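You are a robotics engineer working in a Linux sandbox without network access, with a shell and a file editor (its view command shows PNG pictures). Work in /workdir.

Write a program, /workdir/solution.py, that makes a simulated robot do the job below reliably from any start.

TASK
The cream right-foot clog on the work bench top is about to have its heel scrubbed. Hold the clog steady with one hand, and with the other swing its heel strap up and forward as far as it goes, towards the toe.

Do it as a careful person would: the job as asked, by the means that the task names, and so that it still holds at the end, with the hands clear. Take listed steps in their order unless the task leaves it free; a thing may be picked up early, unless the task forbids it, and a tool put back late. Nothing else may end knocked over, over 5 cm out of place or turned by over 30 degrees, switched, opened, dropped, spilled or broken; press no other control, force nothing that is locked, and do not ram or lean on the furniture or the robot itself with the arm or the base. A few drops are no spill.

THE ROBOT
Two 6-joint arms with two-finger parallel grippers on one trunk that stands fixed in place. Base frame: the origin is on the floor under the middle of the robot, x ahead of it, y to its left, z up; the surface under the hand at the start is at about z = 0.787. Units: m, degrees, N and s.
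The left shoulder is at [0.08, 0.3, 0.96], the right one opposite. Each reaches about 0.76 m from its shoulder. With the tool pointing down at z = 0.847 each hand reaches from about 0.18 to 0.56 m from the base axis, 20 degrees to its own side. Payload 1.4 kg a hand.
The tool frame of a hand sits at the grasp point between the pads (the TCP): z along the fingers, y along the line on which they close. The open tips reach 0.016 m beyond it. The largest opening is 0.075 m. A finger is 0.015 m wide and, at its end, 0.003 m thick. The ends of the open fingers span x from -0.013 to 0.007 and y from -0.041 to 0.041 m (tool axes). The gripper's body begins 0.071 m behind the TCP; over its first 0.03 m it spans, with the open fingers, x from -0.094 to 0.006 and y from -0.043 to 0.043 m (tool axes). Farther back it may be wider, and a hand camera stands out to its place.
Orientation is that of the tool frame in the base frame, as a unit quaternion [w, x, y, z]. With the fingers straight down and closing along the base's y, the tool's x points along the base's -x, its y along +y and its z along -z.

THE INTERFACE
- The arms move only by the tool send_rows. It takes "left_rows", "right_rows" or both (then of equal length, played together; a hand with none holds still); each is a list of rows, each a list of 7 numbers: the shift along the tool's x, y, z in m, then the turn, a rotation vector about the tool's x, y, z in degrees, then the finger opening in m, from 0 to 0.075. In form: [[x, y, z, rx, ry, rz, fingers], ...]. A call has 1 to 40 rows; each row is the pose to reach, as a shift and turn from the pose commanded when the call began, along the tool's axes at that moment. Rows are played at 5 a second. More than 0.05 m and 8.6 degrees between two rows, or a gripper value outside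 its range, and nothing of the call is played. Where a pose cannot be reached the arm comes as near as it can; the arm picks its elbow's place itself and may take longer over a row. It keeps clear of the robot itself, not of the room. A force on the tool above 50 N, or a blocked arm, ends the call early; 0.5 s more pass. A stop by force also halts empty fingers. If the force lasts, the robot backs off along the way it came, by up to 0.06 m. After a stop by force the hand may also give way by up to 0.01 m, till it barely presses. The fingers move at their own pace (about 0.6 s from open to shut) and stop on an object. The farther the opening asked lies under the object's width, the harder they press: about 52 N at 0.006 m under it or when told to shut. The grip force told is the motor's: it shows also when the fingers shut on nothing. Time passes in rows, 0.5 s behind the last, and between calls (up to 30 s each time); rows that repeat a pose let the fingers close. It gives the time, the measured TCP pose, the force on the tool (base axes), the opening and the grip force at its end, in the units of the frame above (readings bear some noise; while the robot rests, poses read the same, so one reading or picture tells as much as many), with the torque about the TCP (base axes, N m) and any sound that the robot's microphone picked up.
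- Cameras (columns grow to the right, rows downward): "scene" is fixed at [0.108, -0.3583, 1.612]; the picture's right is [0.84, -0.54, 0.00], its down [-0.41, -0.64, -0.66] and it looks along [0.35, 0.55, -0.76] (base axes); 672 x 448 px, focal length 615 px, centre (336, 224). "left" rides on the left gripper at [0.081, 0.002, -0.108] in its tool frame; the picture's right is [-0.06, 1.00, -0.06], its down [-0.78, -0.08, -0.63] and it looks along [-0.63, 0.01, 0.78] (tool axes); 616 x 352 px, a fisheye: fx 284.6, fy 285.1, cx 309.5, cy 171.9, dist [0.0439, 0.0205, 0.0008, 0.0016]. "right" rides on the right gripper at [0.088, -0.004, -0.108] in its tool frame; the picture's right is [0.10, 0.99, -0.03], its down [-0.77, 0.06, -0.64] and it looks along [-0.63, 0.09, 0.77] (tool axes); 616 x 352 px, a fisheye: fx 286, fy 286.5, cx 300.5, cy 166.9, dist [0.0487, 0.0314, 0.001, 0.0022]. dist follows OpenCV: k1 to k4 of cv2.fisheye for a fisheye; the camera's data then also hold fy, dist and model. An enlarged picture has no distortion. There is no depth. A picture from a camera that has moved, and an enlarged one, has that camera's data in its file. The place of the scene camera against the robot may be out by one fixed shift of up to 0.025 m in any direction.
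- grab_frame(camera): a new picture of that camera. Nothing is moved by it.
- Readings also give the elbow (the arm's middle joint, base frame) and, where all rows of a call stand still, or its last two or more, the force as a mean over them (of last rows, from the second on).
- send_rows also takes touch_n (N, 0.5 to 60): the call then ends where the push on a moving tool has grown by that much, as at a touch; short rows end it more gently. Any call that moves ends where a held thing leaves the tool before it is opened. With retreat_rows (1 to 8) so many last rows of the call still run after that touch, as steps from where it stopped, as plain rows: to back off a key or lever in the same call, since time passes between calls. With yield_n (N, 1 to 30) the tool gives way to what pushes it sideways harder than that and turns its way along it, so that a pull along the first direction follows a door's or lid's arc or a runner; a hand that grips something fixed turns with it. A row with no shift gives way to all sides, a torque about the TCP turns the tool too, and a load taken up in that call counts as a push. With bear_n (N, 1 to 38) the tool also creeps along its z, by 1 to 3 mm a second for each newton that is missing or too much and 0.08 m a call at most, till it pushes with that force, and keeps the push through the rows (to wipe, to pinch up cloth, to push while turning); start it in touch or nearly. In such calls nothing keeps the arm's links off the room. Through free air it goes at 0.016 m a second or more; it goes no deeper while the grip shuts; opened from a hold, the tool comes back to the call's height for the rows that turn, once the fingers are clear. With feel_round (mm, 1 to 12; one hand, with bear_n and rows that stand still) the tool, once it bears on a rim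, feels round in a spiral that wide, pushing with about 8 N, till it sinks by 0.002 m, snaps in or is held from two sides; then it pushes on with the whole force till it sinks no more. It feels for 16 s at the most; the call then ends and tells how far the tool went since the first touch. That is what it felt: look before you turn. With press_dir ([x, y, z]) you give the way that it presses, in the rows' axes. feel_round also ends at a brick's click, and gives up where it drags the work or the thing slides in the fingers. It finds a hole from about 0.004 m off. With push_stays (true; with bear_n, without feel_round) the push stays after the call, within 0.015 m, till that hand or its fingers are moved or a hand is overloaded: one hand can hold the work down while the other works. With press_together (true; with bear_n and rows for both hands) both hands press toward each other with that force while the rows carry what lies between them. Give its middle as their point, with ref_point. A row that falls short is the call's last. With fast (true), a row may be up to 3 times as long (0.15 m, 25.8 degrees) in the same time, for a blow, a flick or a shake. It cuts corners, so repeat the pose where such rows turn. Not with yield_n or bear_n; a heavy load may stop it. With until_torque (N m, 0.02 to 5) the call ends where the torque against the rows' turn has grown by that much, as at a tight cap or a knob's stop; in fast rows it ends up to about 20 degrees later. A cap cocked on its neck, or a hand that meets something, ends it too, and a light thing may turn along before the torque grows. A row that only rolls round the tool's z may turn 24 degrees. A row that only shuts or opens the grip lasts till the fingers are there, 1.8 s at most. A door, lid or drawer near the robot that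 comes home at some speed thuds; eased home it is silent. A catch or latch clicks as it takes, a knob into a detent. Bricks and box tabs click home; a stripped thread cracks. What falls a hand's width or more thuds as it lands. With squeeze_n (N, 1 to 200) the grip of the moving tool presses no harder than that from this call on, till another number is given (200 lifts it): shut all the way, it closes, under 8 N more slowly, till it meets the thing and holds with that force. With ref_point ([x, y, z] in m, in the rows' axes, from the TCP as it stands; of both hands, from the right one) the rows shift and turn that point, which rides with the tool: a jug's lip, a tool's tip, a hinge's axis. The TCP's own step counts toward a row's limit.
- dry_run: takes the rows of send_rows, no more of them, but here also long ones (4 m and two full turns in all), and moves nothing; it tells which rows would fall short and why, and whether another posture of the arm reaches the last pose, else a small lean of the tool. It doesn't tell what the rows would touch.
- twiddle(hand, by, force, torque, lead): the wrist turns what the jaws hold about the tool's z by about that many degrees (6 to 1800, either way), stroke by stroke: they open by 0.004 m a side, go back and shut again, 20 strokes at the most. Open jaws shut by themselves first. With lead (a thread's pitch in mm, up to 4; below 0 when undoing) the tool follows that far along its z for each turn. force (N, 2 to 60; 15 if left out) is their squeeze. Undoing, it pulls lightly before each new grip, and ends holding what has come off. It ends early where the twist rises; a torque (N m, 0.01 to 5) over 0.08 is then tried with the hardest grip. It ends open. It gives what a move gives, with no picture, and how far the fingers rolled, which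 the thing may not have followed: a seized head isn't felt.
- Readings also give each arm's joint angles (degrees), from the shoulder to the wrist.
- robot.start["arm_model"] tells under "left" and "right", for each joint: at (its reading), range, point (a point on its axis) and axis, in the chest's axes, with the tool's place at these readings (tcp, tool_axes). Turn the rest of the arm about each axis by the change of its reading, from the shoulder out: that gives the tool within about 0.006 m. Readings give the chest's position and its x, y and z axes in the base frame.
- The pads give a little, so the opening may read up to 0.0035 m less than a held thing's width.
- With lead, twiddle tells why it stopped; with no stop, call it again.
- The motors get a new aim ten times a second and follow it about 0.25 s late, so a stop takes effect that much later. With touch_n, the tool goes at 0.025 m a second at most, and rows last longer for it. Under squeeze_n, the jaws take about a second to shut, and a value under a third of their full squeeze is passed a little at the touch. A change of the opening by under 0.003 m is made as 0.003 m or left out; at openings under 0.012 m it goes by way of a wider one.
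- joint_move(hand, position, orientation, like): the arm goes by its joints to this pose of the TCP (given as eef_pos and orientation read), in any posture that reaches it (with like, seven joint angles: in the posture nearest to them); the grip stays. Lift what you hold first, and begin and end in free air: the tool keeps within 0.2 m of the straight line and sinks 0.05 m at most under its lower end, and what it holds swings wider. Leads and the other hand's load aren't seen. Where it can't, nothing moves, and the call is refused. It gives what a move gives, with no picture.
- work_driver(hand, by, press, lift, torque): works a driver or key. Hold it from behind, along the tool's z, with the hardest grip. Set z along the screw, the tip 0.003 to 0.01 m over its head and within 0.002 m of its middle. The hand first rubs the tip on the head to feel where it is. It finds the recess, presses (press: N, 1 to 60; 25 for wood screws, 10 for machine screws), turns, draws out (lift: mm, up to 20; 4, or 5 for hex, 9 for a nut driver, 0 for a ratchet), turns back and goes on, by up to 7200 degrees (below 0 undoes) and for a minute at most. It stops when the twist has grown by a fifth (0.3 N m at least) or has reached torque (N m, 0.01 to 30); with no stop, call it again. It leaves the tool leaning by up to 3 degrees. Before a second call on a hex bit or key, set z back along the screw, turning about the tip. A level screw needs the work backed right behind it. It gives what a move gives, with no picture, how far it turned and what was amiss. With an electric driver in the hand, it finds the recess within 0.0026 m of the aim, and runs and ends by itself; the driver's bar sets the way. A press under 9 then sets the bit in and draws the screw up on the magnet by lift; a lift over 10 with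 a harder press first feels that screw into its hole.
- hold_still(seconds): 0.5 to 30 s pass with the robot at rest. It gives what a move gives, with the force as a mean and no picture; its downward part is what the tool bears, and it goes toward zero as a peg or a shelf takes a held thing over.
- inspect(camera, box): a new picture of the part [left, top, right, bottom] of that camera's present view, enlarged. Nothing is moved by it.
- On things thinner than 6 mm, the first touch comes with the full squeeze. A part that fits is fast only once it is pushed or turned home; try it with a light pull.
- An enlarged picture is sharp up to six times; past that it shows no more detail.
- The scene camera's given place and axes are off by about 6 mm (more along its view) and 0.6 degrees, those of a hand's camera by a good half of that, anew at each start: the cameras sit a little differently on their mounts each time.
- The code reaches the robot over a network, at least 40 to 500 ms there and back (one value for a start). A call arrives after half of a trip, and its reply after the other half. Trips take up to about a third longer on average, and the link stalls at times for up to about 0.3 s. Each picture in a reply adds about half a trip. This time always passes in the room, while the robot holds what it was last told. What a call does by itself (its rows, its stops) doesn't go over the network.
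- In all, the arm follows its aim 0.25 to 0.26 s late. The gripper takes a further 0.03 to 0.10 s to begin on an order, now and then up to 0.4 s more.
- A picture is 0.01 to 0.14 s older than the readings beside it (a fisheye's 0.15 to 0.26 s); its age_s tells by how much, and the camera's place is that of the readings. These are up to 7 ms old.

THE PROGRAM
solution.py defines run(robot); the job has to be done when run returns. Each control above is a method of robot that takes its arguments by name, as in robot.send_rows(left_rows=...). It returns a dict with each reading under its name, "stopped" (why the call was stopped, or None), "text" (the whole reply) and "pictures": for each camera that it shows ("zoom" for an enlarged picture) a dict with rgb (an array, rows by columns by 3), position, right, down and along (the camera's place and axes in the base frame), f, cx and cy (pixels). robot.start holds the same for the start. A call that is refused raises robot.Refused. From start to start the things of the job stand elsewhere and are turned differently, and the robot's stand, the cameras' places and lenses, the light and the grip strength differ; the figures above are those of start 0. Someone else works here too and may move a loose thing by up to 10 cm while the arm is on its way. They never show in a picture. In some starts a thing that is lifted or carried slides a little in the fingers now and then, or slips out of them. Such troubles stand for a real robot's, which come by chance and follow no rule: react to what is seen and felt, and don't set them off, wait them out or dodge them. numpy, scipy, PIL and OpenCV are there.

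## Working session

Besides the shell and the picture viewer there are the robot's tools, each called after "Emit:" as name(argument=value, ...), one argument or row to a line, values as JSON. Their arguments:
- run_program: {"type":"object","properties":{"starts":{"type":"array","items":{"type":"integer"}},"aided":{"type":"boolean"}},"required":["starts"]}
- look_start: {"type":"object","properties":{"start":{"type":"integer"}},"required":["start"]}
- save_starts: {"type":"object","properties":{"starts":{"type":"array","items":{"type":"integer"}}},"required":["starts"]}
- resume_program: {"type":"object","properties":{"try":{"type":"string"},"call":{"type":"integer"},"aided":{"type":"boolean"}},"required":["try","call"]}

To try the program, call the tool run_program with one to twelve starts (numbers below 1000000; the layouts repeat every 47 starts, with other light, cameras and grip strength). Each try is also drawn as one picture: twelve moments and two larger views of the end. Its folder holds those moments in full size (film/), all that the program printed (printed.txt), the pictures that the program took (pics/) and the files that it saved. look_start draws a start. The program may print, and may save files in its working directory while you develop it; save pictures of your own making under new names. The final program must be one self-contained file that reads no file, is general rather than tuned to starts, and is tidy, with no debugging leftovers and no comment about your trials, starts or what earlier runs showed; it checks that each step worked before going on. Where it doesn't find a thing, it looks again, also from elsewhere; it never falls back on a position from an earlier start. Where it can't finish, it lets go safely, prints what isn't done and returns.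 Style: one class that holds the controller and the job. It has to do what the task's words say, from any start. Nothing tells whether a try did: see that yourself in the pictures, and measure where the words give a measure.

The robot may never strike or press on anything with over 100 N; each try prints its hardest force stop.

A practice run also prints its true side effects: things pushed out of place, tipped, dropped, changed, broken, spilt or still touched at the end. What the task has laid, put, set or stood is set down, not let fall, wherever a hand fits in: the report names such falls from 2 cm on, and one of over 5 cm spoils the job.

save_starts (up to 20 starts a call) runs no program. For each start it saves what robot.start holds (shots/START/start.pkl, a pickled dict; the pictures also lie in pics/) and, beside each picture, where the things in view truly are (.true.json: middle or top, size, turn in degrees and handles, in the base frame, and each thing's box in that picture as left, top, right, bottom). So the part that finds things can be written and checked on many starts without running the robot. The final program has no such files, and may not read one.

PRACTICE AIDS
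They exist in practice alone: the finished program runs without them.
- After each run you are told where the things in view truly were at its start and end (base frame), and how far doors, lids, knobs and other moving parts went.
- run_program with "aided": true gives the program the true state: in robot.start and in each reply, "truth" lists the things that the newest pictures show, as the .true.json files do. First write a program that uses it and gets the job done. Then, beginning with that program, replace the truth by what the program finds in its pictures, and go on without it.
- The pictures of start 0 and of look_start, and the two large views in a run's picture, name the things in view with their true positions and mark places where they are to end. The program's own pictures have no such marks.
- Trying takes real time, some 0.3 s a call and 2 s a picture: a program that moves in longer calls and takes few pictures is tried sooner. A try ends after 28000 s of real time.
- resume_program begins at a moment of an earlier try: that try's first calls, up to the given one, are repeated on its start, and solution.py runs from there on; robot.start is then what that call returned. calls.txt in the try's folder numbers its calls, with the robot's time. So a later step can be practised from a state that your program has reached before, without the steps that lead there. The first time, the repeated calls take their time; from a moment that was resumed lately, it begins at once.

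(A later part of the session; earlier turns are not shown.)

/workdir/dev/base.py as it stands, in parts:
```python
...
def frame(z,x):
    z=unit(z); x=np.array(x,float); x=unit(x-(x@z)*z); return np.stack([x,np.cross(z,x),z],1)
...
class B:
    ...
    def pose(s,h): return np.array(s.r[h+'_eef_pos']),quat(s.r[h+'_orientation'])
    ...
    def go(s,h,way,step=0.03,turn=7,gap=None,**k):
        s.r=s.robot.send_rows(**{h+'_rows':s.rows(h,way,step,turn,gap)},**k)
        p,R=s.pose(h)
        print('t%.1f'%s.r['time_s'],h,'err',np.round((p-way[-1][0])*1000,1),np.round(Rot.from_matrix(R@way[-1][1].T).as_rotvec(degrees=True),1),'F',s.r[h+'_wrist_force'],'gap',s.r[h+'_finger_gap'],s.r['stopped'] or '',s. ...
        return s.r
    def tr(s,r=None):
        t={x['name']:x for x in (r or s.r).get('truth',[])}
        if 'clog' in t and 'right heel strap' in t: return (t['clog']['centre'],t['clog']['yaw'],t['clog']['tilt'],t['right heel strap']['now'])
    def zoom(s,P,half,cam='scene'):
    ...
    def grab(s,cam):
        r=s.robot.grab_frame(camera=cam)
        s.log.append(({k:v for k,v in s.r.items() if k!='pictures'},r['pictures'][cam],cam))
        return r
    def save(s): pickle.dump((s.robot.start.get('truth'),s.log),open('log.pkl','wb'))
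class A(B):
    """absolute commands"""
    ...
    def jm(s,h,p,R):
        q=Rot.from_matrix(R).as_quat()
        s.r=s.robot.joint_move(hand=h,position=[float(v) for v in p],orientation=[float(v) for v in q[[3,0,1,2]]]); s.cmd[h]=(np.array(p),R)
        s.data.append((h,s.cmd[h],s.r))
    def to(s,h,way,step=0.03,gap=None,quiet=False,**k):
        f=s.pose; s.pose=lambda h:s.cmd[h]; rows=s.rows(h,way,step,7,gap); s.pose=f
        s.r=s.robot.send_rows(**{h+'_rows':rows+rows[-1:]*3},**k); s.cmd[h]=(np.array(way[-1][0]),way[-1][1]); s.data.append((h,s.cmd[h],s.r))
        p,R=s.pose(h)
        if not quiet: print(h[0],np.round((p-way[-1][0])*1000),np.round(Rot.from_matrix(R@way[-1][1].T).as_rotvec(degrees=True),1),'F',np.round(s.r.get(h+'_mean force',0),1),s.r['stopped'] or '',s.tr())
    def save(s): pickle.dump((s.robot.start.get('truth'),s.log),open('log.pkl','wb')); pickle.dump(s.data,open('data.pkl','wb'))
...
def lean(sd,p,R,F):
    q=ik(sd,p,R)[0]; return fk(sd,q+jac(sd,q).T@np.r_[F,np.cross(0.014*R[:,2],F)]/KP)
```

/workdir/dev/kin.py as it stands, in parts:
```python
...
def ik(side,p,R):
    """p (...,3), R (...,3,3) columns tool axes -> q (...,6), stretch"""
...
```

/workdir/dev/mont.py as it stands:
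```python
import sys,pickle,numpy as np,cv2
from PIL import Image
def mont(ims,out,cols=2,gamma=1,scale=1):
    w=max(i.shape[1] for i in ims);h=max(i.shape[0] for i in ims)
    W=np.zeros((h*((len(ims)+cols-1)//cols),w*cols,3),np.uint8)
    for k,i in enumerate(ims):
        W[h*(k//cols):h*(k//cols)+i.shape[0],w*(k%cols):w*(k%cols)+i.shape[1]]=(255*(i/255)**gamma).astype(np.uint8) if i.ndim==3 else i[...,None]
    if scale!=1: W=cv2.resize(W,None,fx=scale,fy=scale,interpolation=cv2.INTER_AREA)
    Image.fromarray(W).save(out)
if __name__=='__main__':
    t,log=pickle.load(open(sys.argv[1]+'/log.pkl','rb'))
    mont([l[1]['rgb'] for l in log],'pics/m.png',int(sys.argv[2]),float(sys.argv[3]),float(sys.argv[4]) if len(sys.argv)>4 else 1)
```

Emit:
run_program(
  starts=[0],
  aided=true,
)

```text
start 0: the program ran to its end; ended at 42 s after 29 calls; force stops 0; side effects: clog was pushed out of place; clog is still touched; clog strap is still touched; picture: runs/010_start0/film.png
truly, at the start (base frame, m): clog middle [0.5, 0.026, 0.836], turned -4.0 degrees; right heel strap middle [0.417, 0.029, 0.865], turned to 22.0 degrees (shut 8.0, open 135.0); shoe brush middle [0.815, -0.256, 0.799], turned 31.0 degrees
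truly, at the end (base frame, m): clog middle [0.513, 0.018, 0.876], turned -13.0 degrees; right heel strap middle [0.429, 0.027, 0.897], turned to 25.4 degrees (shut 8.0, open 135.0)
truly, parts that move: right heel strap turns from 8 (shut) to 135 (open) degrees: 22 at the start, 22 to 25.4 on the way, 25.4 at the end
t1.3 right err [-0.9  0.9 -5.8] [-0.1  0.8  0.1] F [-4.8, 0.1, -3.0] gap 0.0  ([0.5, 0.026, 0.836], -4.0, 0, 22.0)
t2.4 left err [-2.3  0.3 -6.8] [0.  1.1 0. ] F [-0.7, 0.4, -3.3] gap 0.0  ([0.5, 0.026, 0.836], -4.0, 0, 22.0)
r [-2. -2.  1.] [-0.5 -0.1  0.3] F [-2.2 -2.8  2.1]  ([0.5, 0.026, 0.836], -4.0, 0, 22.0)
r [31. 28. 62.] [10.4 -9.9  0.5] F [-2.3 -2.5 12. ]  ([0.502, 0.027, 0.837], -4.0, 0, 22.0)
r [ 70.  62. 106.] [ 19.9 -18.2   0.1] F [-3.5 -2.6 19.7]  ([0.501, 0.028, 0.838], -4.0, 1, 22.0)
r [107. 100. 131.] [ 28.8 -25.9  -0.2] F 0  ([0.489, 0.032, 0.858], -2.0, 13, 22.0)
l [-1.  2.  1.] [-0.  -0.2  0.2] F [-2.   2.3  2.5]  ([0.49, 0.031, 0.858], -3.0, 13, 22.0)
8 l [-15.   4. -52.] [ 4.8 10.2  0.6] F [ -0.9  -0.4 -14.2]  ([0.494, 0.026, 0.855], -5.0, 11, 22.2)
10 l [-17.   4. -62.] [ 5.8 12.2  0.7] F [ -1.3  -0.6 -15.2]  ([0.495, 0.025, 0.854], -6.0, 10, 22.2)
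12 l [-18.   4. -71.] [ 6.7 13.8  0.9] F [ -1.9  -1.1 -14.4]  ([0.496, 0.022, 0.852], -8.0, 9, 22.5)
14 l [-18.   3. -80.] [ 7.4 15.4  0.8] F [ -2.1  -2.1 -19.3]  ([0.498, 0.02, 0.849], -9.0, 9, 23.1)
16 l [-19.   1. -88.] [ 8.4 17.7  0.5] F [ -2.5  -2.7 -19.5]  ([0.499, 0.019, 0.847], -10.0, 10, 24.2)
18 l [ -23.    0. -102.] [ 9.3 20.2 -0.2] F 0  ([0.499, 0.019, 0.847], -10.0, 10, 24.2)
20 l [ -22.   -1. -109.] [10.5 22.2 -0.4] F [ -3.4  -2.8 -23.3]  ([0.5, 0.019, 0.85], -11.0, 11, 24.4)
22 l [ -21.   -2. -115.] [11.6 24.5 -0.1] F [ -3.9  -1.9 -21.8]  ([0.503, 0.019, 0.855], -11.0, 12, 24.9)
24 l [ -19.   -3. -119.] [12.5 25.9 -0.3] F [ -3.4  -2.  -23.9]  ([0.506, 0.02, 0.862], -12.0, 14, 25.1)
26 l [ -16.   -5. -128.] [13.1 27.6 -0.6] F 0  ([0.509, 0.019, 0.867], -12.0, 15, 25.2)
28 l [ -12.   -7. -131.] [13.9 28.7 -0.7] F [ -2.7  -2.1 -24. ]  ([0.513, 0.018, 0.876], -13.0, 16, 25.4)
```

```bash
cd /workdir && python3 dev/mont.py runs/010_start0 3 0.7 0.8; python3 - <<'E'
import pickle
for h,cmd,r in pickle.load(open('/workdir/runs/010_start0/data.pkl','rb')):
    ex=[l for l in r['text'].split('\n') if not any(l.startswith(a+k) for a in ('left','right') for k in ('_eef','_ori','_wrist','_mom','_fing','_grip','_joint','_elb',' joints allow','_mean')) and not l.startswith(('chest','time'))]
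    if ex: print(r['time_s'],ex)
E
```

```text
19.7 ["right hand out of reach, approached as far as the arm can: row 5 (row 5: the arm would meet the robot's body; short by 0.004 m and 1.0 degrees)"]
33.4 ['left hand out of reach, approached as far as the arm can: row 2 (row 2: joint 4 at its end (1 is at the shoulder); short by 0.003 m and 2.0 degrees)']
39.7 ['left hand out of reach, approached as far as the arm can: row 3 (row 3: joint 4 at its end (1 is at the shoulder); short by 0.004 m and 2.0 degrees)']
```

View /workdir/pics/m.png

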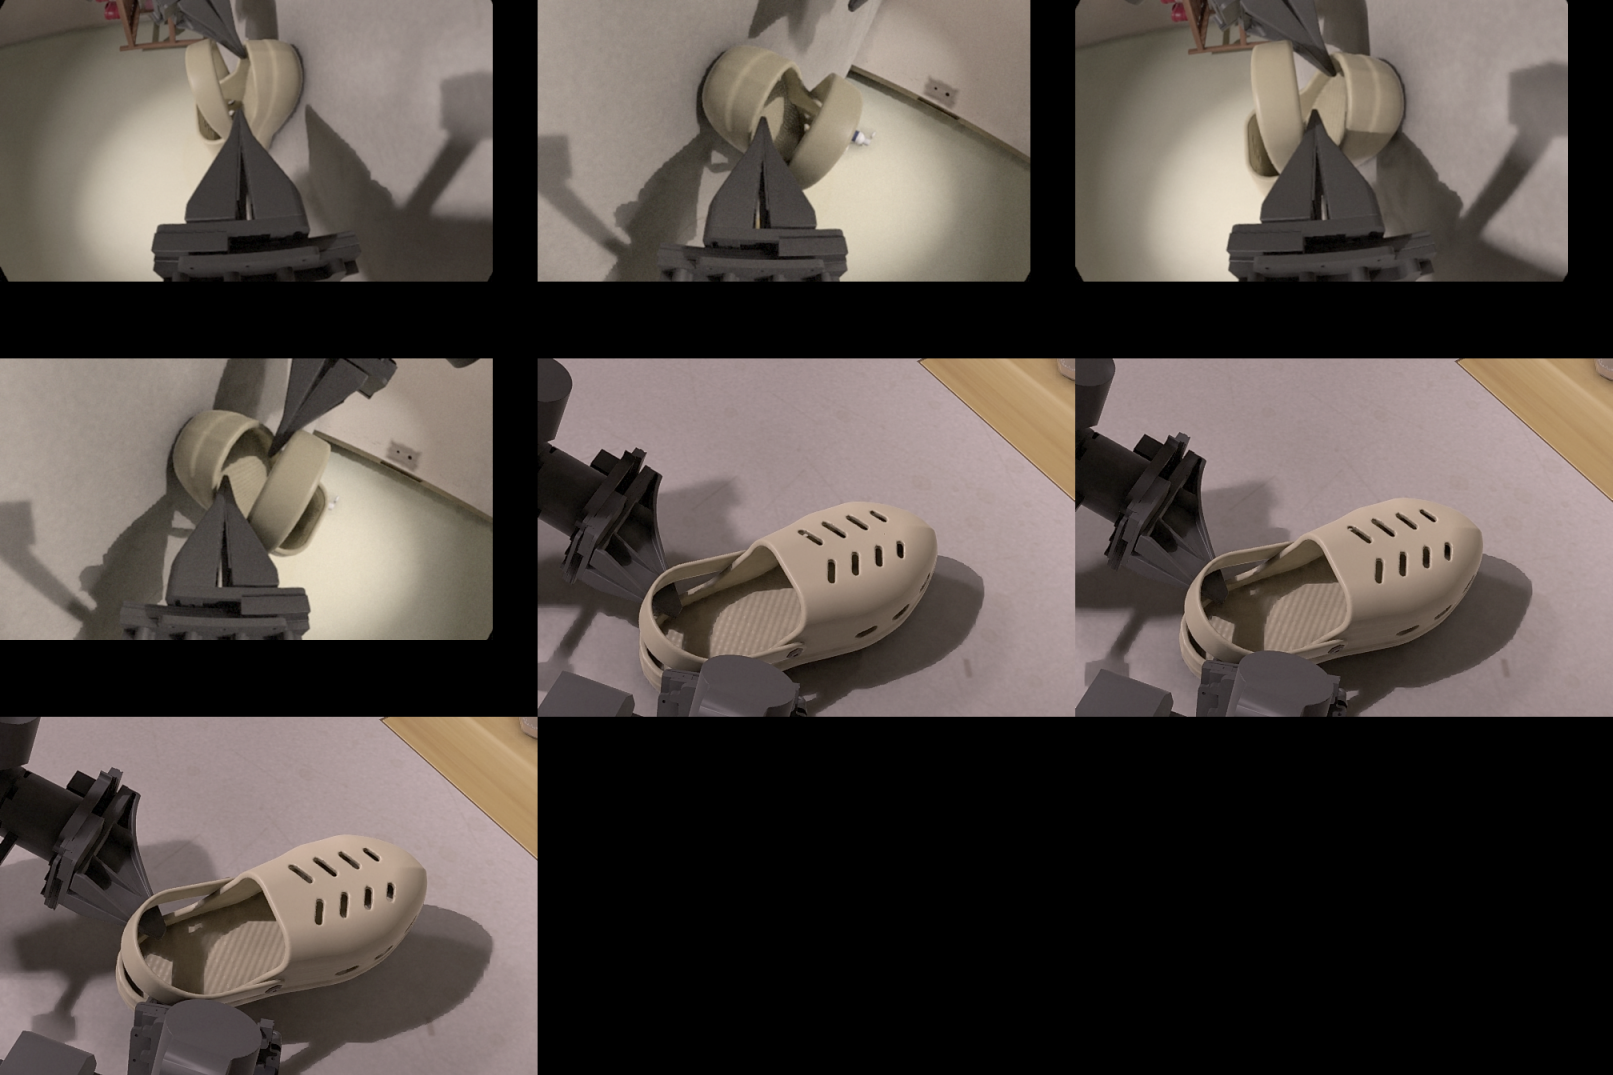

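```bash
cd /workdir && cat > dev/e6.py <<'E'
def run(robot):
    b=A(robot)
    def tru():
        t={x['name']:x for x in b.r['truth']}
        o=np.array([*t['clog']['centre'][:2],t['clog']['foot_top_z'][0]]); C=Rot.from_euler('z',t['clog']['yaw'],degrees=True).as_matrix()
        return o,C,t['right heel strap']['now']
    o,C,_=tru()
    W=lambda p:o+C@p
    R=frame([0.8,-0.6,-0.12],[-0.6,-0.8,0.0])
    at=lambda back:W([-0.117,0.012,0.066])-back*R[:,2]-[0.002,0.004,-0.004]
    print(np.degrees(ik(1,at(0.1),R)[0]))
    b.go('left',[(b.pose('left')[0]+[0,0,.07],b.pose('left')[1])],gap=0)
    b.jm('left',at(0.08)+[0,0.05,0.08],R)
    b.to('left',[(at(0.05),R)]); b.to('left',[(at(0.0),R)],step=.01)
    b.grab('left'); b.zoom(W([0,0,0.08]),0.14)
    for g in np.arange(0.015,0.076,0.005):
        b.to('left',[(at(0)+[0,0,max(0,g-0.02)/2],R)],gap=min(0.075,float(g)),quiet=True)
        print(round(g,3),b.r['left_finger_gap'],b.r['left_grip_force'],b.r['left_wrist_force'],b.tr())
    b.grab('left'); b.zoom(W([0,0,0.08]),0.14)
    b.to('left',[(at(0)+[0,0,0.025],R)],gap=0.02)
    b.grab('left'); b.zoom(W([0,0,0.08]),0.14)
    b.save()
E
cat dev/kin.py dev/base.py dev/e6.py > solution.py
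```

```text
(no output)
```

Emit:
run_program(
  starts=[0,94,141],
  aided=true,
)

```text
start 0: the program crashed; ended at 1 s after 2 calls; force stops 0; side effects: none; picture: runs/011_start0/film.png
truly, at the start (base frame, m): clog middle [0.5, 0.026, 0.836], turned -4.0 degrees; right heel strap middle [0.417, 0.029, 0.865], turned to 22.0 degrees (shut 8.0, open 135.0); shoe brush middle [0.815, -0.256, 0.799], turned 31.0 degrees
truly, at the end (base frame, m): clog middle [0.5, 0.026, 0.836], turned -4.0 degrees; right heel strap middle [0.417, 0.029, 0.865], turned to 22.0 degrees (shut 8.0, open 135.0); shoe brush middle [0.815, -0.256, 0.799], turned 31.0 degrees
truly, parts that move: right heel strap turns from 8 (shut) to 135 (open) degrees: 22 at the start, 22 to 22 on the way, 22 at the end
[ -25.0332934    64.44313563  175.01511577 -142.46827121  -11.75108325
  -88.5696111 ]
t1.2 left err [-0.5  0.3 -7.1] [-0.1  1.   0. ] F [1.0, -0.4, -1.3] gap 0.0  ([0.5, 0.026, 0.836], -4.0, 0, 22.0)
Traceback (most recent call last):
  File "solution.py", line 108, in run
    b.jm('left',at(0.08)+[0,0.05,0.08],R)
    ~~~~^^^^^^^^^^^^^^^^^^^^^^^^^^^^^^^^^
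  File "solution.py", line 80, in jm
    s.r=s.robot.joint_move(hand=h,position=[float(v) for v in p],orientation=[float(v) for v in q[[3,0,1,2]]]); s.cmd[h]=(np.array(p),R)
        ~~~~~~~~~~~~~~~~~~^^^^^^^^^^^^^^^^^^^^^^^^^^^^^^^^^^^^^^^^^^^^^^^^^^^^^^^^^^^^^^^^^^^^^^^^^^^^^^^^^^^^
Refused: it found no way there; nothing moved

start 94: the program crashed; ended at 2 s after 2 calls; force stops 0; side effects: none; picture: runs/011_start94/film.png
truly, at the start (base frame, m): clog middle [0.5, 0.026, 0.836], turned -4.0 degrees; right heel strap middle [0.417, 0.029, 0.865], turned to 22.0 degrees (shut 8.0, open 135.0); brush drawer middle [0.471, 0.499, 0.666], slid to 0.0 (shut 0.0, open 0.358); polish drawer middle [0.47, -0.084, 0.666], slid to 0.0 (shut 0.0, open 0.358); shoe brush middle [0.815, -0.256, 0.799], turned 31.0 degrees
truly, at the end (base frame, m): clog middle [0.5, 0.026, 0.836], turned -4.0 degrees; right heel strap middle [0.417, 0.029, 0.865], turned to 22.0 degrees (shut 8.0, open 135.0); polish drawer middle [0.47, -0.084, 0.666], slid to 0.0 (shut 0.0, open 0.358); brush drawer middle [0.471, 0.499, 0.666], slid to 0.0 (shut 0.0, open 0.358); shoe brush middle [0.815, -0.256, 0.799], turned 31.0 degrees
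truly, parts that move: right heel strap turns from 8 (shut) to 135 (open) degrees: 22 at the start, 22 to 22 on the way, 22 at the end; brush drawer slides from 0 (shut) to 358 (open) mm: 0 at the start, 0 to 0 on the way, 0 at the end; polish drawer slides from 0 (shut) to 358 (open) mm: 0 at the start, 0 to 0 on the way, 0 at the end
[ -25.0332934    64.44313563  175.01511577 -142.46827121  -11.75108325
  -88.5696111 ]
t1.3 left err [-1.4  0.7 -5.9] [0.1 1.  0.1] F [-1.0, 0.5, -2.5] gap 0.0  ([0.5, 0.026, 0.836], -4.0, 0, 22.0)
Traceback (most recent call last):
  File "solution.py", line 108, in run
    b.jm('left',at(0.08)+[0,0.05,0.08],R)
    ~~~~^^^^^^^^^^^^^^^^^^^^^^^^^^^^^^^^^
  File "solution.py", line 80, in jm
    s.r=s.robot.joint_move(hand=h,position=[float(v) for v in p],orientation=[float(v) for v in q[[3,0,1,2]]]); s.cmd[h]=(np.array(p),R)
        ~~~~~~~~~~~~~~~~~~^^^^^^^^^^^^^^^^^^^^^^^^^^^^^^^^^^^^^^^^^^^^^^^^^^^^^^^^^^^^^^^^^^^^^^^^^^^^^^^^^^^^
Refused: it found no way there; nothing moved

start 141: the program crashed; ended at 1 s after 2 calls; force stops 0; side effects: none; picture: runs/011_start141/film.png
truly, at the start (base frame, m): clog middle [0.5, 0.026, 0.836], turned -4.0 degrees; right heel strap middle [0.417, 0.029, 0.865], turned to 22.0 degrees (shut 8.0, open 135.0); polish drawer middle [0.47, -0.084, 0.666], slid to 0.0 (shut 0.0, open 0.358); shoe brush middle [0.815, -0.256, 0.799], turned 31.0 degrees
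truly, at the end (base frame, m): clog middle [0.5, 0.026, 0.836], turned -4.0 degrees; right heel strap middle [0.417, 0.029, 0.865], turned to 22.0 degrees (shut 8.0, open 135.0); polish drawer middle [0.47, -0.084, 0.666], slid to 0.0 (shut 0.0, open 0.358); shoe brush middle [0.815, -0.256, 0.799], turned 31.0 degrees
truly, parts that move: right heel strap turns from 8 (shut) to 135 (open) degrees: 22 at the start, 22 to 22 on the way, 22 at the end; polish drawer slides from 0 (shut) to 358 (open) mm: 0 at the start, 0 to 0 on the way, 0 at the end
[ -25.0332934    64.44313563  175.01511577 -142.46827121  -11.75108325
  -88.5696111 ]
t1.2 left err [-1.4  0.4 -4.4] [ 0.   0.9 -0. ] F [-5.1, 0.8, -2.6] gap 0.0  ([0.5, 0.026, 0.836], -4.0, 0, 22.0)
Traceback (most recent call last):
  File "solution.py", line 108, in run
    b.jm('left',at(0.08)+[0,0.05,0.08],R)
    ~~~~^^^^^^^^^^^^^^^^^^^^^^^^^^^^^^^^^
  File "solution.py", line 80, in jm
    s.r=s.robot.joint_move(hand=h,position=[float(v) for v in p],orientation=[float(v) for v in q[[3,0,1,2]]]); s.cmd[h]=(np.array(p),R)
        ~~~~~~~~~~~~~~~~~~^^^^^^^^^^^^^^^^^^^^^^^^^^^^^^^^^^^^^^^^^^^^^^^^^^^^^^^^^^^^^^^^^^^^^^^^^^^^^^^^^^^^
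Refused: it found no way there; nothing moved
```

```bash
cd /workdir && sed -i 's/R=frame(\[0.8,-0.6,-0.12\],\[-0.6,-0.8,0.0\])/R=frame([0.35,-0.93,-0.15],[-0.93,-0.35,0.0])/; s/W(\[-0.117,0.012,0.066\])/W([-0.112,0.022,0.066])/' dev/e6.py && cat dev/kin.py dev/base.py dev/e6.py > solution.py
```

```text
(no output)
```

Emit:
run_program(
  starts=[0,141],
  aided=true,
)

```text
start 0: the program ran to its end; ended at 27 s after 24 calls; force stops 0; side effects: the hand isn't clear of clog strap; picture: runs/012_start0/film.png
truly, at the start (base frame, m): clog middle [0.5, 0.026, 0.836], turned -4.0 degrees; right heel strap middle [0.417, 0.029, 0.865], turned to 22.0 degrees (shut 8.0, open 135.0); shoe brush middle [0.815, -0.256, 0.799], turned 31.0 degrees
truly, at the end (base frame, m): clog middle [0.499, 0.03, 0.836], turned -4.0 degrees; right heel strap middle [0.44, 0.032, 0.894], turned to 57.5 degrees (shut 8.0, open 135.0); shoe brush middle [0.815, -0.256, 0.799], turned 31.0 degrees
truly, parts that move: right heel strap turns from 8 (shut) to 135 (open) degrees: 22 at the start, 22 to 57.5 on the way, 57.5 at the end
[  2.87807731  34.22423174 149.99209166 -67.86829179 -70.34764485
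 -64.99448579]
t1.2 left err [-0.5  0.3 -7.1] [-0.1  1.   0. ] F [1.0, -0.4, -1.3] gap 0.0  ([0.5, 0.026, 0.836], -4.0, 0, 22.0)
l [-2.  1.  2.] [-0.  -0.3  0.1] F [-1.6  1.5  3.4]  ([0.5, 0.026, 0.836], -4.0, 0, 22.0)
l [-2.  2.  1.] [ 0.1 -0.1  0.1] F [-1.6  1.7  3.2]  ([0.5, 0.026, 0.836], -4.0, 0, 22.0)
0.015 0.0129 0.0 [-1.9, 1.3, 2.2] ([0.5, 0.024, 0.84], -4.0, 7, 22.6)
0.02 0.0168 0.0 [-0.9, 1.7, 2.6] ([0.499, 0.024, 0.842], -5.0, 7, 25.2)
0.025 0.0216 0.0 [-1.1, 0.2, -1.1] ([0.498, 0.022, 0.846], -5.0, 8, 28.5)
0.03 0.0264 0.0 [-0.1, 1.1, -1.0] ([0.498, 0.022, 0.848], -5.0, 9, 31.8)
0.035 0.0318 0.1 [0.5, -1.1, -0.7] ([0.497, 0.021, 0.85], -5.0, 10, 35.8)
0.04 0.0363 0.0 [1.2, 0.2, -1.7] ([0.497, 0.022, 0.853], -5.0, 11, 39.3)
0.045 0.0417 0.2 [1.8, -0.5, -1.8] ([0.496, 0.022, 0.856], -5.0, 12, 43.7)
0.05 0.0477 0.0 [-0.1, 0.3, -1.0] ([0.497, 0.022, 0.855], -6.0, 13, 47.2)
0.055 0.0525 0.1 [2.5, -0.1, -1.1] ([0.498, 0.023, 0.853], -5.0, 12, 49.1)
0.06 0.0561 0.0 [1.5, -0.6, -1.5] ([0.498, 0.022, 0.854], -5.0, 12, 51.2)
0.065 0.0615 0.0 [2.0, -0.8, -1.4] ([0.497, 0.022, 0.856], -6.0, 13, 55.0)
0.07 0.0696 0.1 [1.9, -1.0, -2.9] ([0.499, 0.03, 0.836], -4.0, 0, 57.5)
0.075 0.075 0.1 [2.0, -0.2, -2.1] ([0.499, 0.03, 0.836], -4.0, 0, 57.5)
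l [ 1. -0.  2.] [-0.2 -0.2 -0.3] F [1.  0.2 0.5]  ([0.499, 0.03, 0.836], -4.0, 0, 57.5)

start 141: the program ran to its end; ended at 29 s after 24 calls; force stops 0; side effects: the hand isn't clear of clog strap; picture: runs/012_start141/film.png
truly, at the start (base frame, m): clog middle [0.5, 0.026, 0.836], turned -4.0 degrees; right heel strap middle [0.417, 0.029, 0.865], turned to 22.0 degrees (shut 8.0, open 135.0); polish drawer middle [0.47, -0.084, 0.666], slid to 0.0 (shut 0.0, open 0.358); shoe brush middle [0.815, -0.256, 0.799], turned 31.0 degrees
truly, at the end (base frame, m): clog middle [0.504, 0.029, 0.836], turned -1.0 degrees; right heel strap middle [0.438, 0.027, 0.888], turned to 48.7 degrees (shut 8.0, open 135.0); polish drawer middle [0.47, -0.084, 0.666], slid to 0.0 (shut 0.0, open 0.358); shoe brush middle [0.815, -0.256, 0.799], turned 31.0 degrees
truly, parts that move: right heel strap turns from 8 (shut) to 135 (open) degrees: 22 at the start, 22 to 49 on the way, 48.7 at the end; polish drawer slides from 0 (shut) to 358 (open) mm: 0 at the start, 0 to 0 on the way, 0 at the end
[  2.87807731  34.22423174 149.99209166 -67.86829179 -70.34764485
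 -64.99448579]
t1.2 left err [-1.4  0.4 -4.4] [ 0.   0.9 -0. ] F [-5.1, 0.8, -2.6] gap 0.0  ([0.5, 0.026, 0.836], -4.0, 0, 22.0)
l [-2.  2.  2.] [-0.  -0.2 -0. ] F [-1.3  1.1  3. ]  ([0.5, 0.026, 0.836], -4.0, 0, 22.0)
l [-2.  1.  1.] [-0.  -0.1 -0.2] F [-2.1  1.2  3.1]  ([0.499, 0.025, 0.836], -2.0, 0, 22.0)
0.015 0.0137 0.1 [-1.8, 1.0, 1.8] ([0.5, 0.022, 0.839], -3.0, 4, 23.2)
0.02 0.018 0.1 [-0.6, 1.0, 2.4] ([0.5, 0.022, 0.84], -3.0, 5, 25.9)
0.025 0.023 0.0 [0.7, 0.7, -0.4] ([0.498, 0.021, 0.843], -4.0, 6, 29.3)
0.03 0.0284 0.0 [0.3, 1.3, -1.3] ([0.497, 0.02, 0.846], -4.0, 7, 32.9)
0.035 0.0335 0.0 [1.2, 0.4, -1.8] ([0.496, 0.019, 0.849], -5.0, 8, 36.6)
0.04 0.0374 0.1 [1.6, -0.8, -2.5] ([0.495, 0.019, 0.851], -5.0, 9, 39.4)
0.045 0.0432 0.0 [0.9, -0.3, -2.6] ([0.494, 0.018, 0.853], -5.0, 10, 43.7)
0.05 0.05 0.0 [1.5, -0.7, -1.4] ([0.504, 0.029, 0.836], -1.0, 0, 47.1)
0.055 0.0551 0.1 [2.2, -0.4, -2.7] ([0.504, 0.029, 0.836], -1.0, 0, 47.2)
0.06 0.0601 0.1 [1.7, -0.2, -2.9] ([0.504, 0.028, 0.836], -1.0, 0, 48.3)
0.065 0.0648 0.0 [0.6, -0.3, -2.5] ([0.504, 0.028, 0.836], -1.0, 0, 48.5)
0.07 0.0698 0.2 [0.9, -0.1, -2.2] ([0.504, 0.029, 0.836], -1.0, 0, 49.0)
0.075 0.0749 0.1 [1.2, -0.7, -2.4] ([0.504, 0.029, 0.836], -1.0, 0, 49.0)
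l [ 0. -0.  6.] [-0.5 -1.  -0.6] F [-0.   0.4  2.8]  ([0.504, 0.029, 0.836], -1.0, 0, 48.7)
```

```bash
cd /workdir
cat > dev/e7.py <<'E'
def run(robot):
    b=A(robot)
    def tru():
        t={x['name']:x for x in b.r['truth']}
        o=np.array([*t['clog']['centre'][:2],t['clog']['foot_top_z'][0]]); C=Rot.from_euler('z',t['clog']['yaw'],degrees=True).as_matrix()
        return o,C,t['right heel strap']['now'],np.array(t['right heel strap']['handles'][0])
    o,C,_,_=tru()
    W=lambda p:o+C@p
    R=frame([0.35,-0.93,-0.15],[-0.93,-0.35,0.0])
    at=lambda back:W([-0.112,0.022,0.066])-back*R[:,2]-[0.002,0.004,-0.004]
    b.go('left',[(b.pose('left')[0]+[0,0,.07],b.pose('left')[1])],gap=0)
    b.jm('left',at(0.08)+[0,0.05,0.08],R)
    b.to('left',[(at(0.05),R)],quiet=True); b.to('left',[(at(0.0),R)],step=.01,quiet=True)
    for g in np.arange(0.015,0.046,0.01):
        b.to('left',[(at(0)+[0,0,max(0,g-0.02)/2-.005],R)],gap=min(0.075,float(g)),quiet=True)
        g1=b.r['left_finger_gap']; b.r=robot.hold_still(seconds=3)
        print(round(g,3),g1,b.r['left_finger_gap'],b.tr())
    b.to('left',[(at(0)+[0,0,0.012],R)],gap=0,quiet=True)
    b.to('left',[(at(0.06)+[0,0,0.012],R),(at(0.06)+[0,0,0.1],R)],quiet=True)
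    h=tru()[3]-[0.003,0.004,-0.004]
    R=frame([0,-0.17,-1],[0,1,0])
    p=h-0.012*R[:,2]
    b.to('left',[(p+[0,0,0.04],R)],gap=0.04,quiet=True); b.to('left',[(p,R)],step=.01)
    for g in (.03,.024,.020,.016,.013,.01,.005,0):
        b.to('left',[(p,R)],gap=g,quiet=True); print(g,b.r['left_finger_gap'],b.r['left_grip_force'],b.tr())
    b.grab('left'); b.zoom(W([0,0,0.08]),0.14)
    a0=tru()[2]
    for f in range(4,44,4):
        p,R=b.pose('left')
        print(f,end=' '); b.to('left',[lean(1,p,R,np.array([0,0,-f]))],step=0.006); print('   z',b.r['left_eef_pos'],b.r['left_finger_gap'])
        if tru()[2]<a0-10: break
    b.grab('left'); b.zoom(W([0,0,0.08]),0.14)
    b.save()
E
cat dev/kin.py dev/base.py dev/e7.py > solution.py
```

```text
(no output)
```

Emit:
run_program(
  starts=[0,141],
  aided=true,
)

```text
start 0: the program ran to its end; ended at 60 s after 34 calls; force stops 0; side effects: clog was pushed out of place; clog strap is still touched; picture: runs/013_start0/film.png
truly, at the start (base frame, m): clog middle [0.5, 0.026, 0.836], turned -4.0 degrees; right heel strap middle [0.417, 0.029, 0.865], turned to 22.0 degrees (shut 8.0, open 135.0); shoe brush middle [0.815, -0.256, 0.799], turned 31.0 degrees
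truly, at the end (base frame, m): clog middle [0.532, 0.009, 0.859], turned 0.0 degrees; right heel strap middle [0.444, 0.007, 0.855], turned to 10.1 degrees (shut 8.0, open 135.0); shoe brush middle [0.815, -0.256, 0.799], turned 31.0 degrees
truly, parts that move: right heel strap turns from 8 (shut) to 135 (open) degrees: 22 at the start, 10.1 to 22 on the way, 10.1 at the end
t1.2 left err [-0.8  0.2 -6.2] [ 0.   0.8 -0.1] F [-2.6, -0.2, -1.9] gap 0.0  ([0.5, 0.026, 0.836], -4.0, 0, 22.0)
0.015 0.015 0.015 ([0.526, -0.021, 0.836], -12.0, 0, 22.0)
0.025 0.0249 0.0249 ([0.526, -0.021, 0.836], -12.0, 0, 22.0)
0.035 0.0351 0.0351 ([0.526, -0.021, 0.836], -12.0, 0, 22.0)
0.045 0.045 0.045 ([0.526, -0.021, 0.836], -12.0, 0, 22.0)
l [-0.  0.  0.] [-0.1  0.2  0.4] F [ 2.2 -2.3  1.2]  ([0.526, -0.021, 0.836], -12.0, 0, 22.0)
0.03 0.03 0.0 ([0.526, -0.021, 0.836], -12.0, 0, 22.0)
0.024 0.024 0.1 ([0.524, -0.021, 0.836], -12.0, 0, 22.0)
0.02 0.0201 0.1 ([0.523, -0.02, 0.836], -12.0, 0, 22.0)
0.016 0.0159 0.1 ([0.521, -0.02, 0.836], -12.0, 0, 22.0)
0.013 0.0132 1.5 ([0.521, -0.019, 0.836], -11.0, 0, 22.0)
0.01 0.0087 2.2 ([0.525, 0.003, 0.84], -1.0, 2, 22.0)
0.005 0.0048 17.0 ([0.531, 0.005, 0.873], 0.0, 18, 22.0)
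0 0.0042 52.1 ([0.529, 0.006, 0.877], 0.0, 19, 22.0)
4 l [ 0. -0.  5.] [-0.5 -0.3  0. ] F [-0.  -0.1  0.8]  ([0.525, 0.007, 0.868], -1.0, 19, 22.0)
   z [0.3967, 0.0064, 0.8887] 0.0042
8 l [ 6. -5. 23.] [-1.9 -2.5  0.2] F [ 1.6 -1.4  8. ]  ([0.525, 0.007, 0.869], -1.0, 19, 21.9)
   z [0.3956, 0.0061, 0.8876] 0.0042
12 l [ 9. -7. 34.] [-3.  -3.7  0.1] F [-4.   3.2  9.5]  ([0.524, 0.007, 0.87], -1.0, 19, 21.9)
   z [0.3949, 0.0066, 0.8865] 0.0039
16 l [ 12. -10.  45.] [-3.9 -4.9  0.3] F [-2.1  1.9 13.8]  ([0.523, 0.007, 0.871], -1.0, 20, 21.8)
   z [0.3938, 0.0068, 0.885] 0.0042
20 l [ 20. -13.  50.] [-4.7 -7.   0.2] F [-1.9  2.3 15.7]  ([0.527, 0.008, 0.866], -1.0, 17, 16.3)
   z [0.3969, 0.0069, 0.8766] 0.0042
24 l [ 28. -18.  59.] [-5.6 -8.6  0.1] F [-3.4  3.3 18.4]  ([0.532, 0.009, 0.859], 0.0, 14, 10.1)
   z [0.4009, 0.0069, 0.8664] 0.0045

start 141: the program ran to its end; ended at 66 s after 33 calls; force stops 0; side effects: clog was pushed out of place; clog strap is still touched; clog does not stay where it was left; picture: runs/013_start141/film.png
truly, at the start (base frame, m): clog middle [0.5, 0.026, 0.836], turned -4.0 degrees; right heel strap middle [0.417, 0.029, 0.865], turned to 22.0 degrees (shut 8.0, open 135.0); polish drawer middle [0.47, -0.084, 0.666], slid to 0.0 (shut 0.0, open 0.358); shoe brush middle [0.815, -0.256, 0.799], turned 31.0 degrees
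truly, at the end (base frame, m): clog middle [0.516, 0.034, 0.88], turned 1.0 degrees; right heel strap middle [0.428, 0.032, 0.874], turned to 26.4 degrees (shut 8.0, open 135.0); polish drawer middle [0.47, -0.084, 0.666], slid to 0.0 (shut 0.0, open 0.358); shoe brush middle [0.815, -0.256, 0.799], turned 31.0 degrees
truly, parts that move: right heel strap turns from 8 (shut) to 135 (open) degrees: 22 at the start, 22 to 43.6 on the way, 26.4 at the end; polish drawer slides from 0 (shut) to 358 (open) mm: 0 at the start, 0 to 0 on the way, 0 at the end
t1.2 left err [-1.8  0.5 -4.5] [ 0.  1. -0.] F [-5.4, 0.6, -3.1] gap 0.0  ([0.5, 0.026, 0.836], -4.0, 0, 22.0)
0.015 0.014 0.014 ([0.499, 0.022, 0.839], -3.0, 4, 23.2)
0.025 0.0234 0.0238 ([0.496, 0.019, 0.844], -4.0, 6, 29.4)
0.035 0.0328 0.0331 ([0.494, 0.016, 0.849], -6.0, 8, 35.9)
0.045 0.0432 0.0432 ([0.493, 0.014, 0.854], -7.0, 11, 43.6)
l [-0.  0. -4.] [0.2 0.7 0.3] F [ 5.3 -4.3  1.1]  ([0.506, 0.018, 0.836], -4.0, 0, 43.6)
0.03 0.0299 0.5 ([0.505, 0.018, 0.836], -5.0, 0, 43.6)
0.024 0.0241 0.0 ([0.505, 0.022, 0.836], -3.0, 0, 43.6)
0.02 0.0202 0.2 ([0.504, 0.023, 0.836], -2.0, 0, 43.6)
0.016 0.0169 4.0 ([0.504, 0.023, 0.837], -2.0, 1, 43.6)
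0.013 0.0144 12.6 ([0.501, 0.026, 0.843], -1.0, 4, 43.6)
0.01 0.0094 4.9 ([0.514, 0.029, 0.87], 0.0, 19, 43.6)
0.005 0.0068 12.2 ([0.519, 0.03, 0.888], 1.0, 28, 43.3)
0 0.0068 12.5 ([0.519, 0.03, 0.888], 1.0, 28, 43.3)
4 l [-5.  1.  6.] [-0.4  1.   0.3] F [ 1.1 -1.3  3.3]  ([0.511, 0.032, 0.884], 0.0, 28, 43.2)
   z [0.3884, 0.0302, 0.92] 0.0065
8 l [-9.  2. 15.] [-0.5  1.2  0.4] F [-3.   2.   4.8]  ([0.5, 0.035, 0.892], 2.0, 35, 43.2)
   z [0.3758, 0.0347, 0.9126] 0.004
12 l [-3. -2. 28.] [-1.6 -1.1  0.1] F [-0.5 -0.4 10.8]  ([0.496, 0.035, 0.895], 1.0, 37, 43.0)
   z [0.3715, 0.0343, 0.9093] 0.0043
16 l [ 1. -3. 38.] [-2.3 -2.6  0.4] F [-2.9  2.  12.7]  ([0.497, 0.035, 0.894], 1.0, 36, 40.4)
   z [0.3718, 0.0335, 0.905] 0.0043
20 l [16. -6. 36.] [-2.6 -5.9  0.5] F [-0.1  0.8 12.7]  ([0.516, 0.034, 0.88], 1.0, 26, 26.5)
   z [0.3854, 0.0312, 0.889] 0.0043
```

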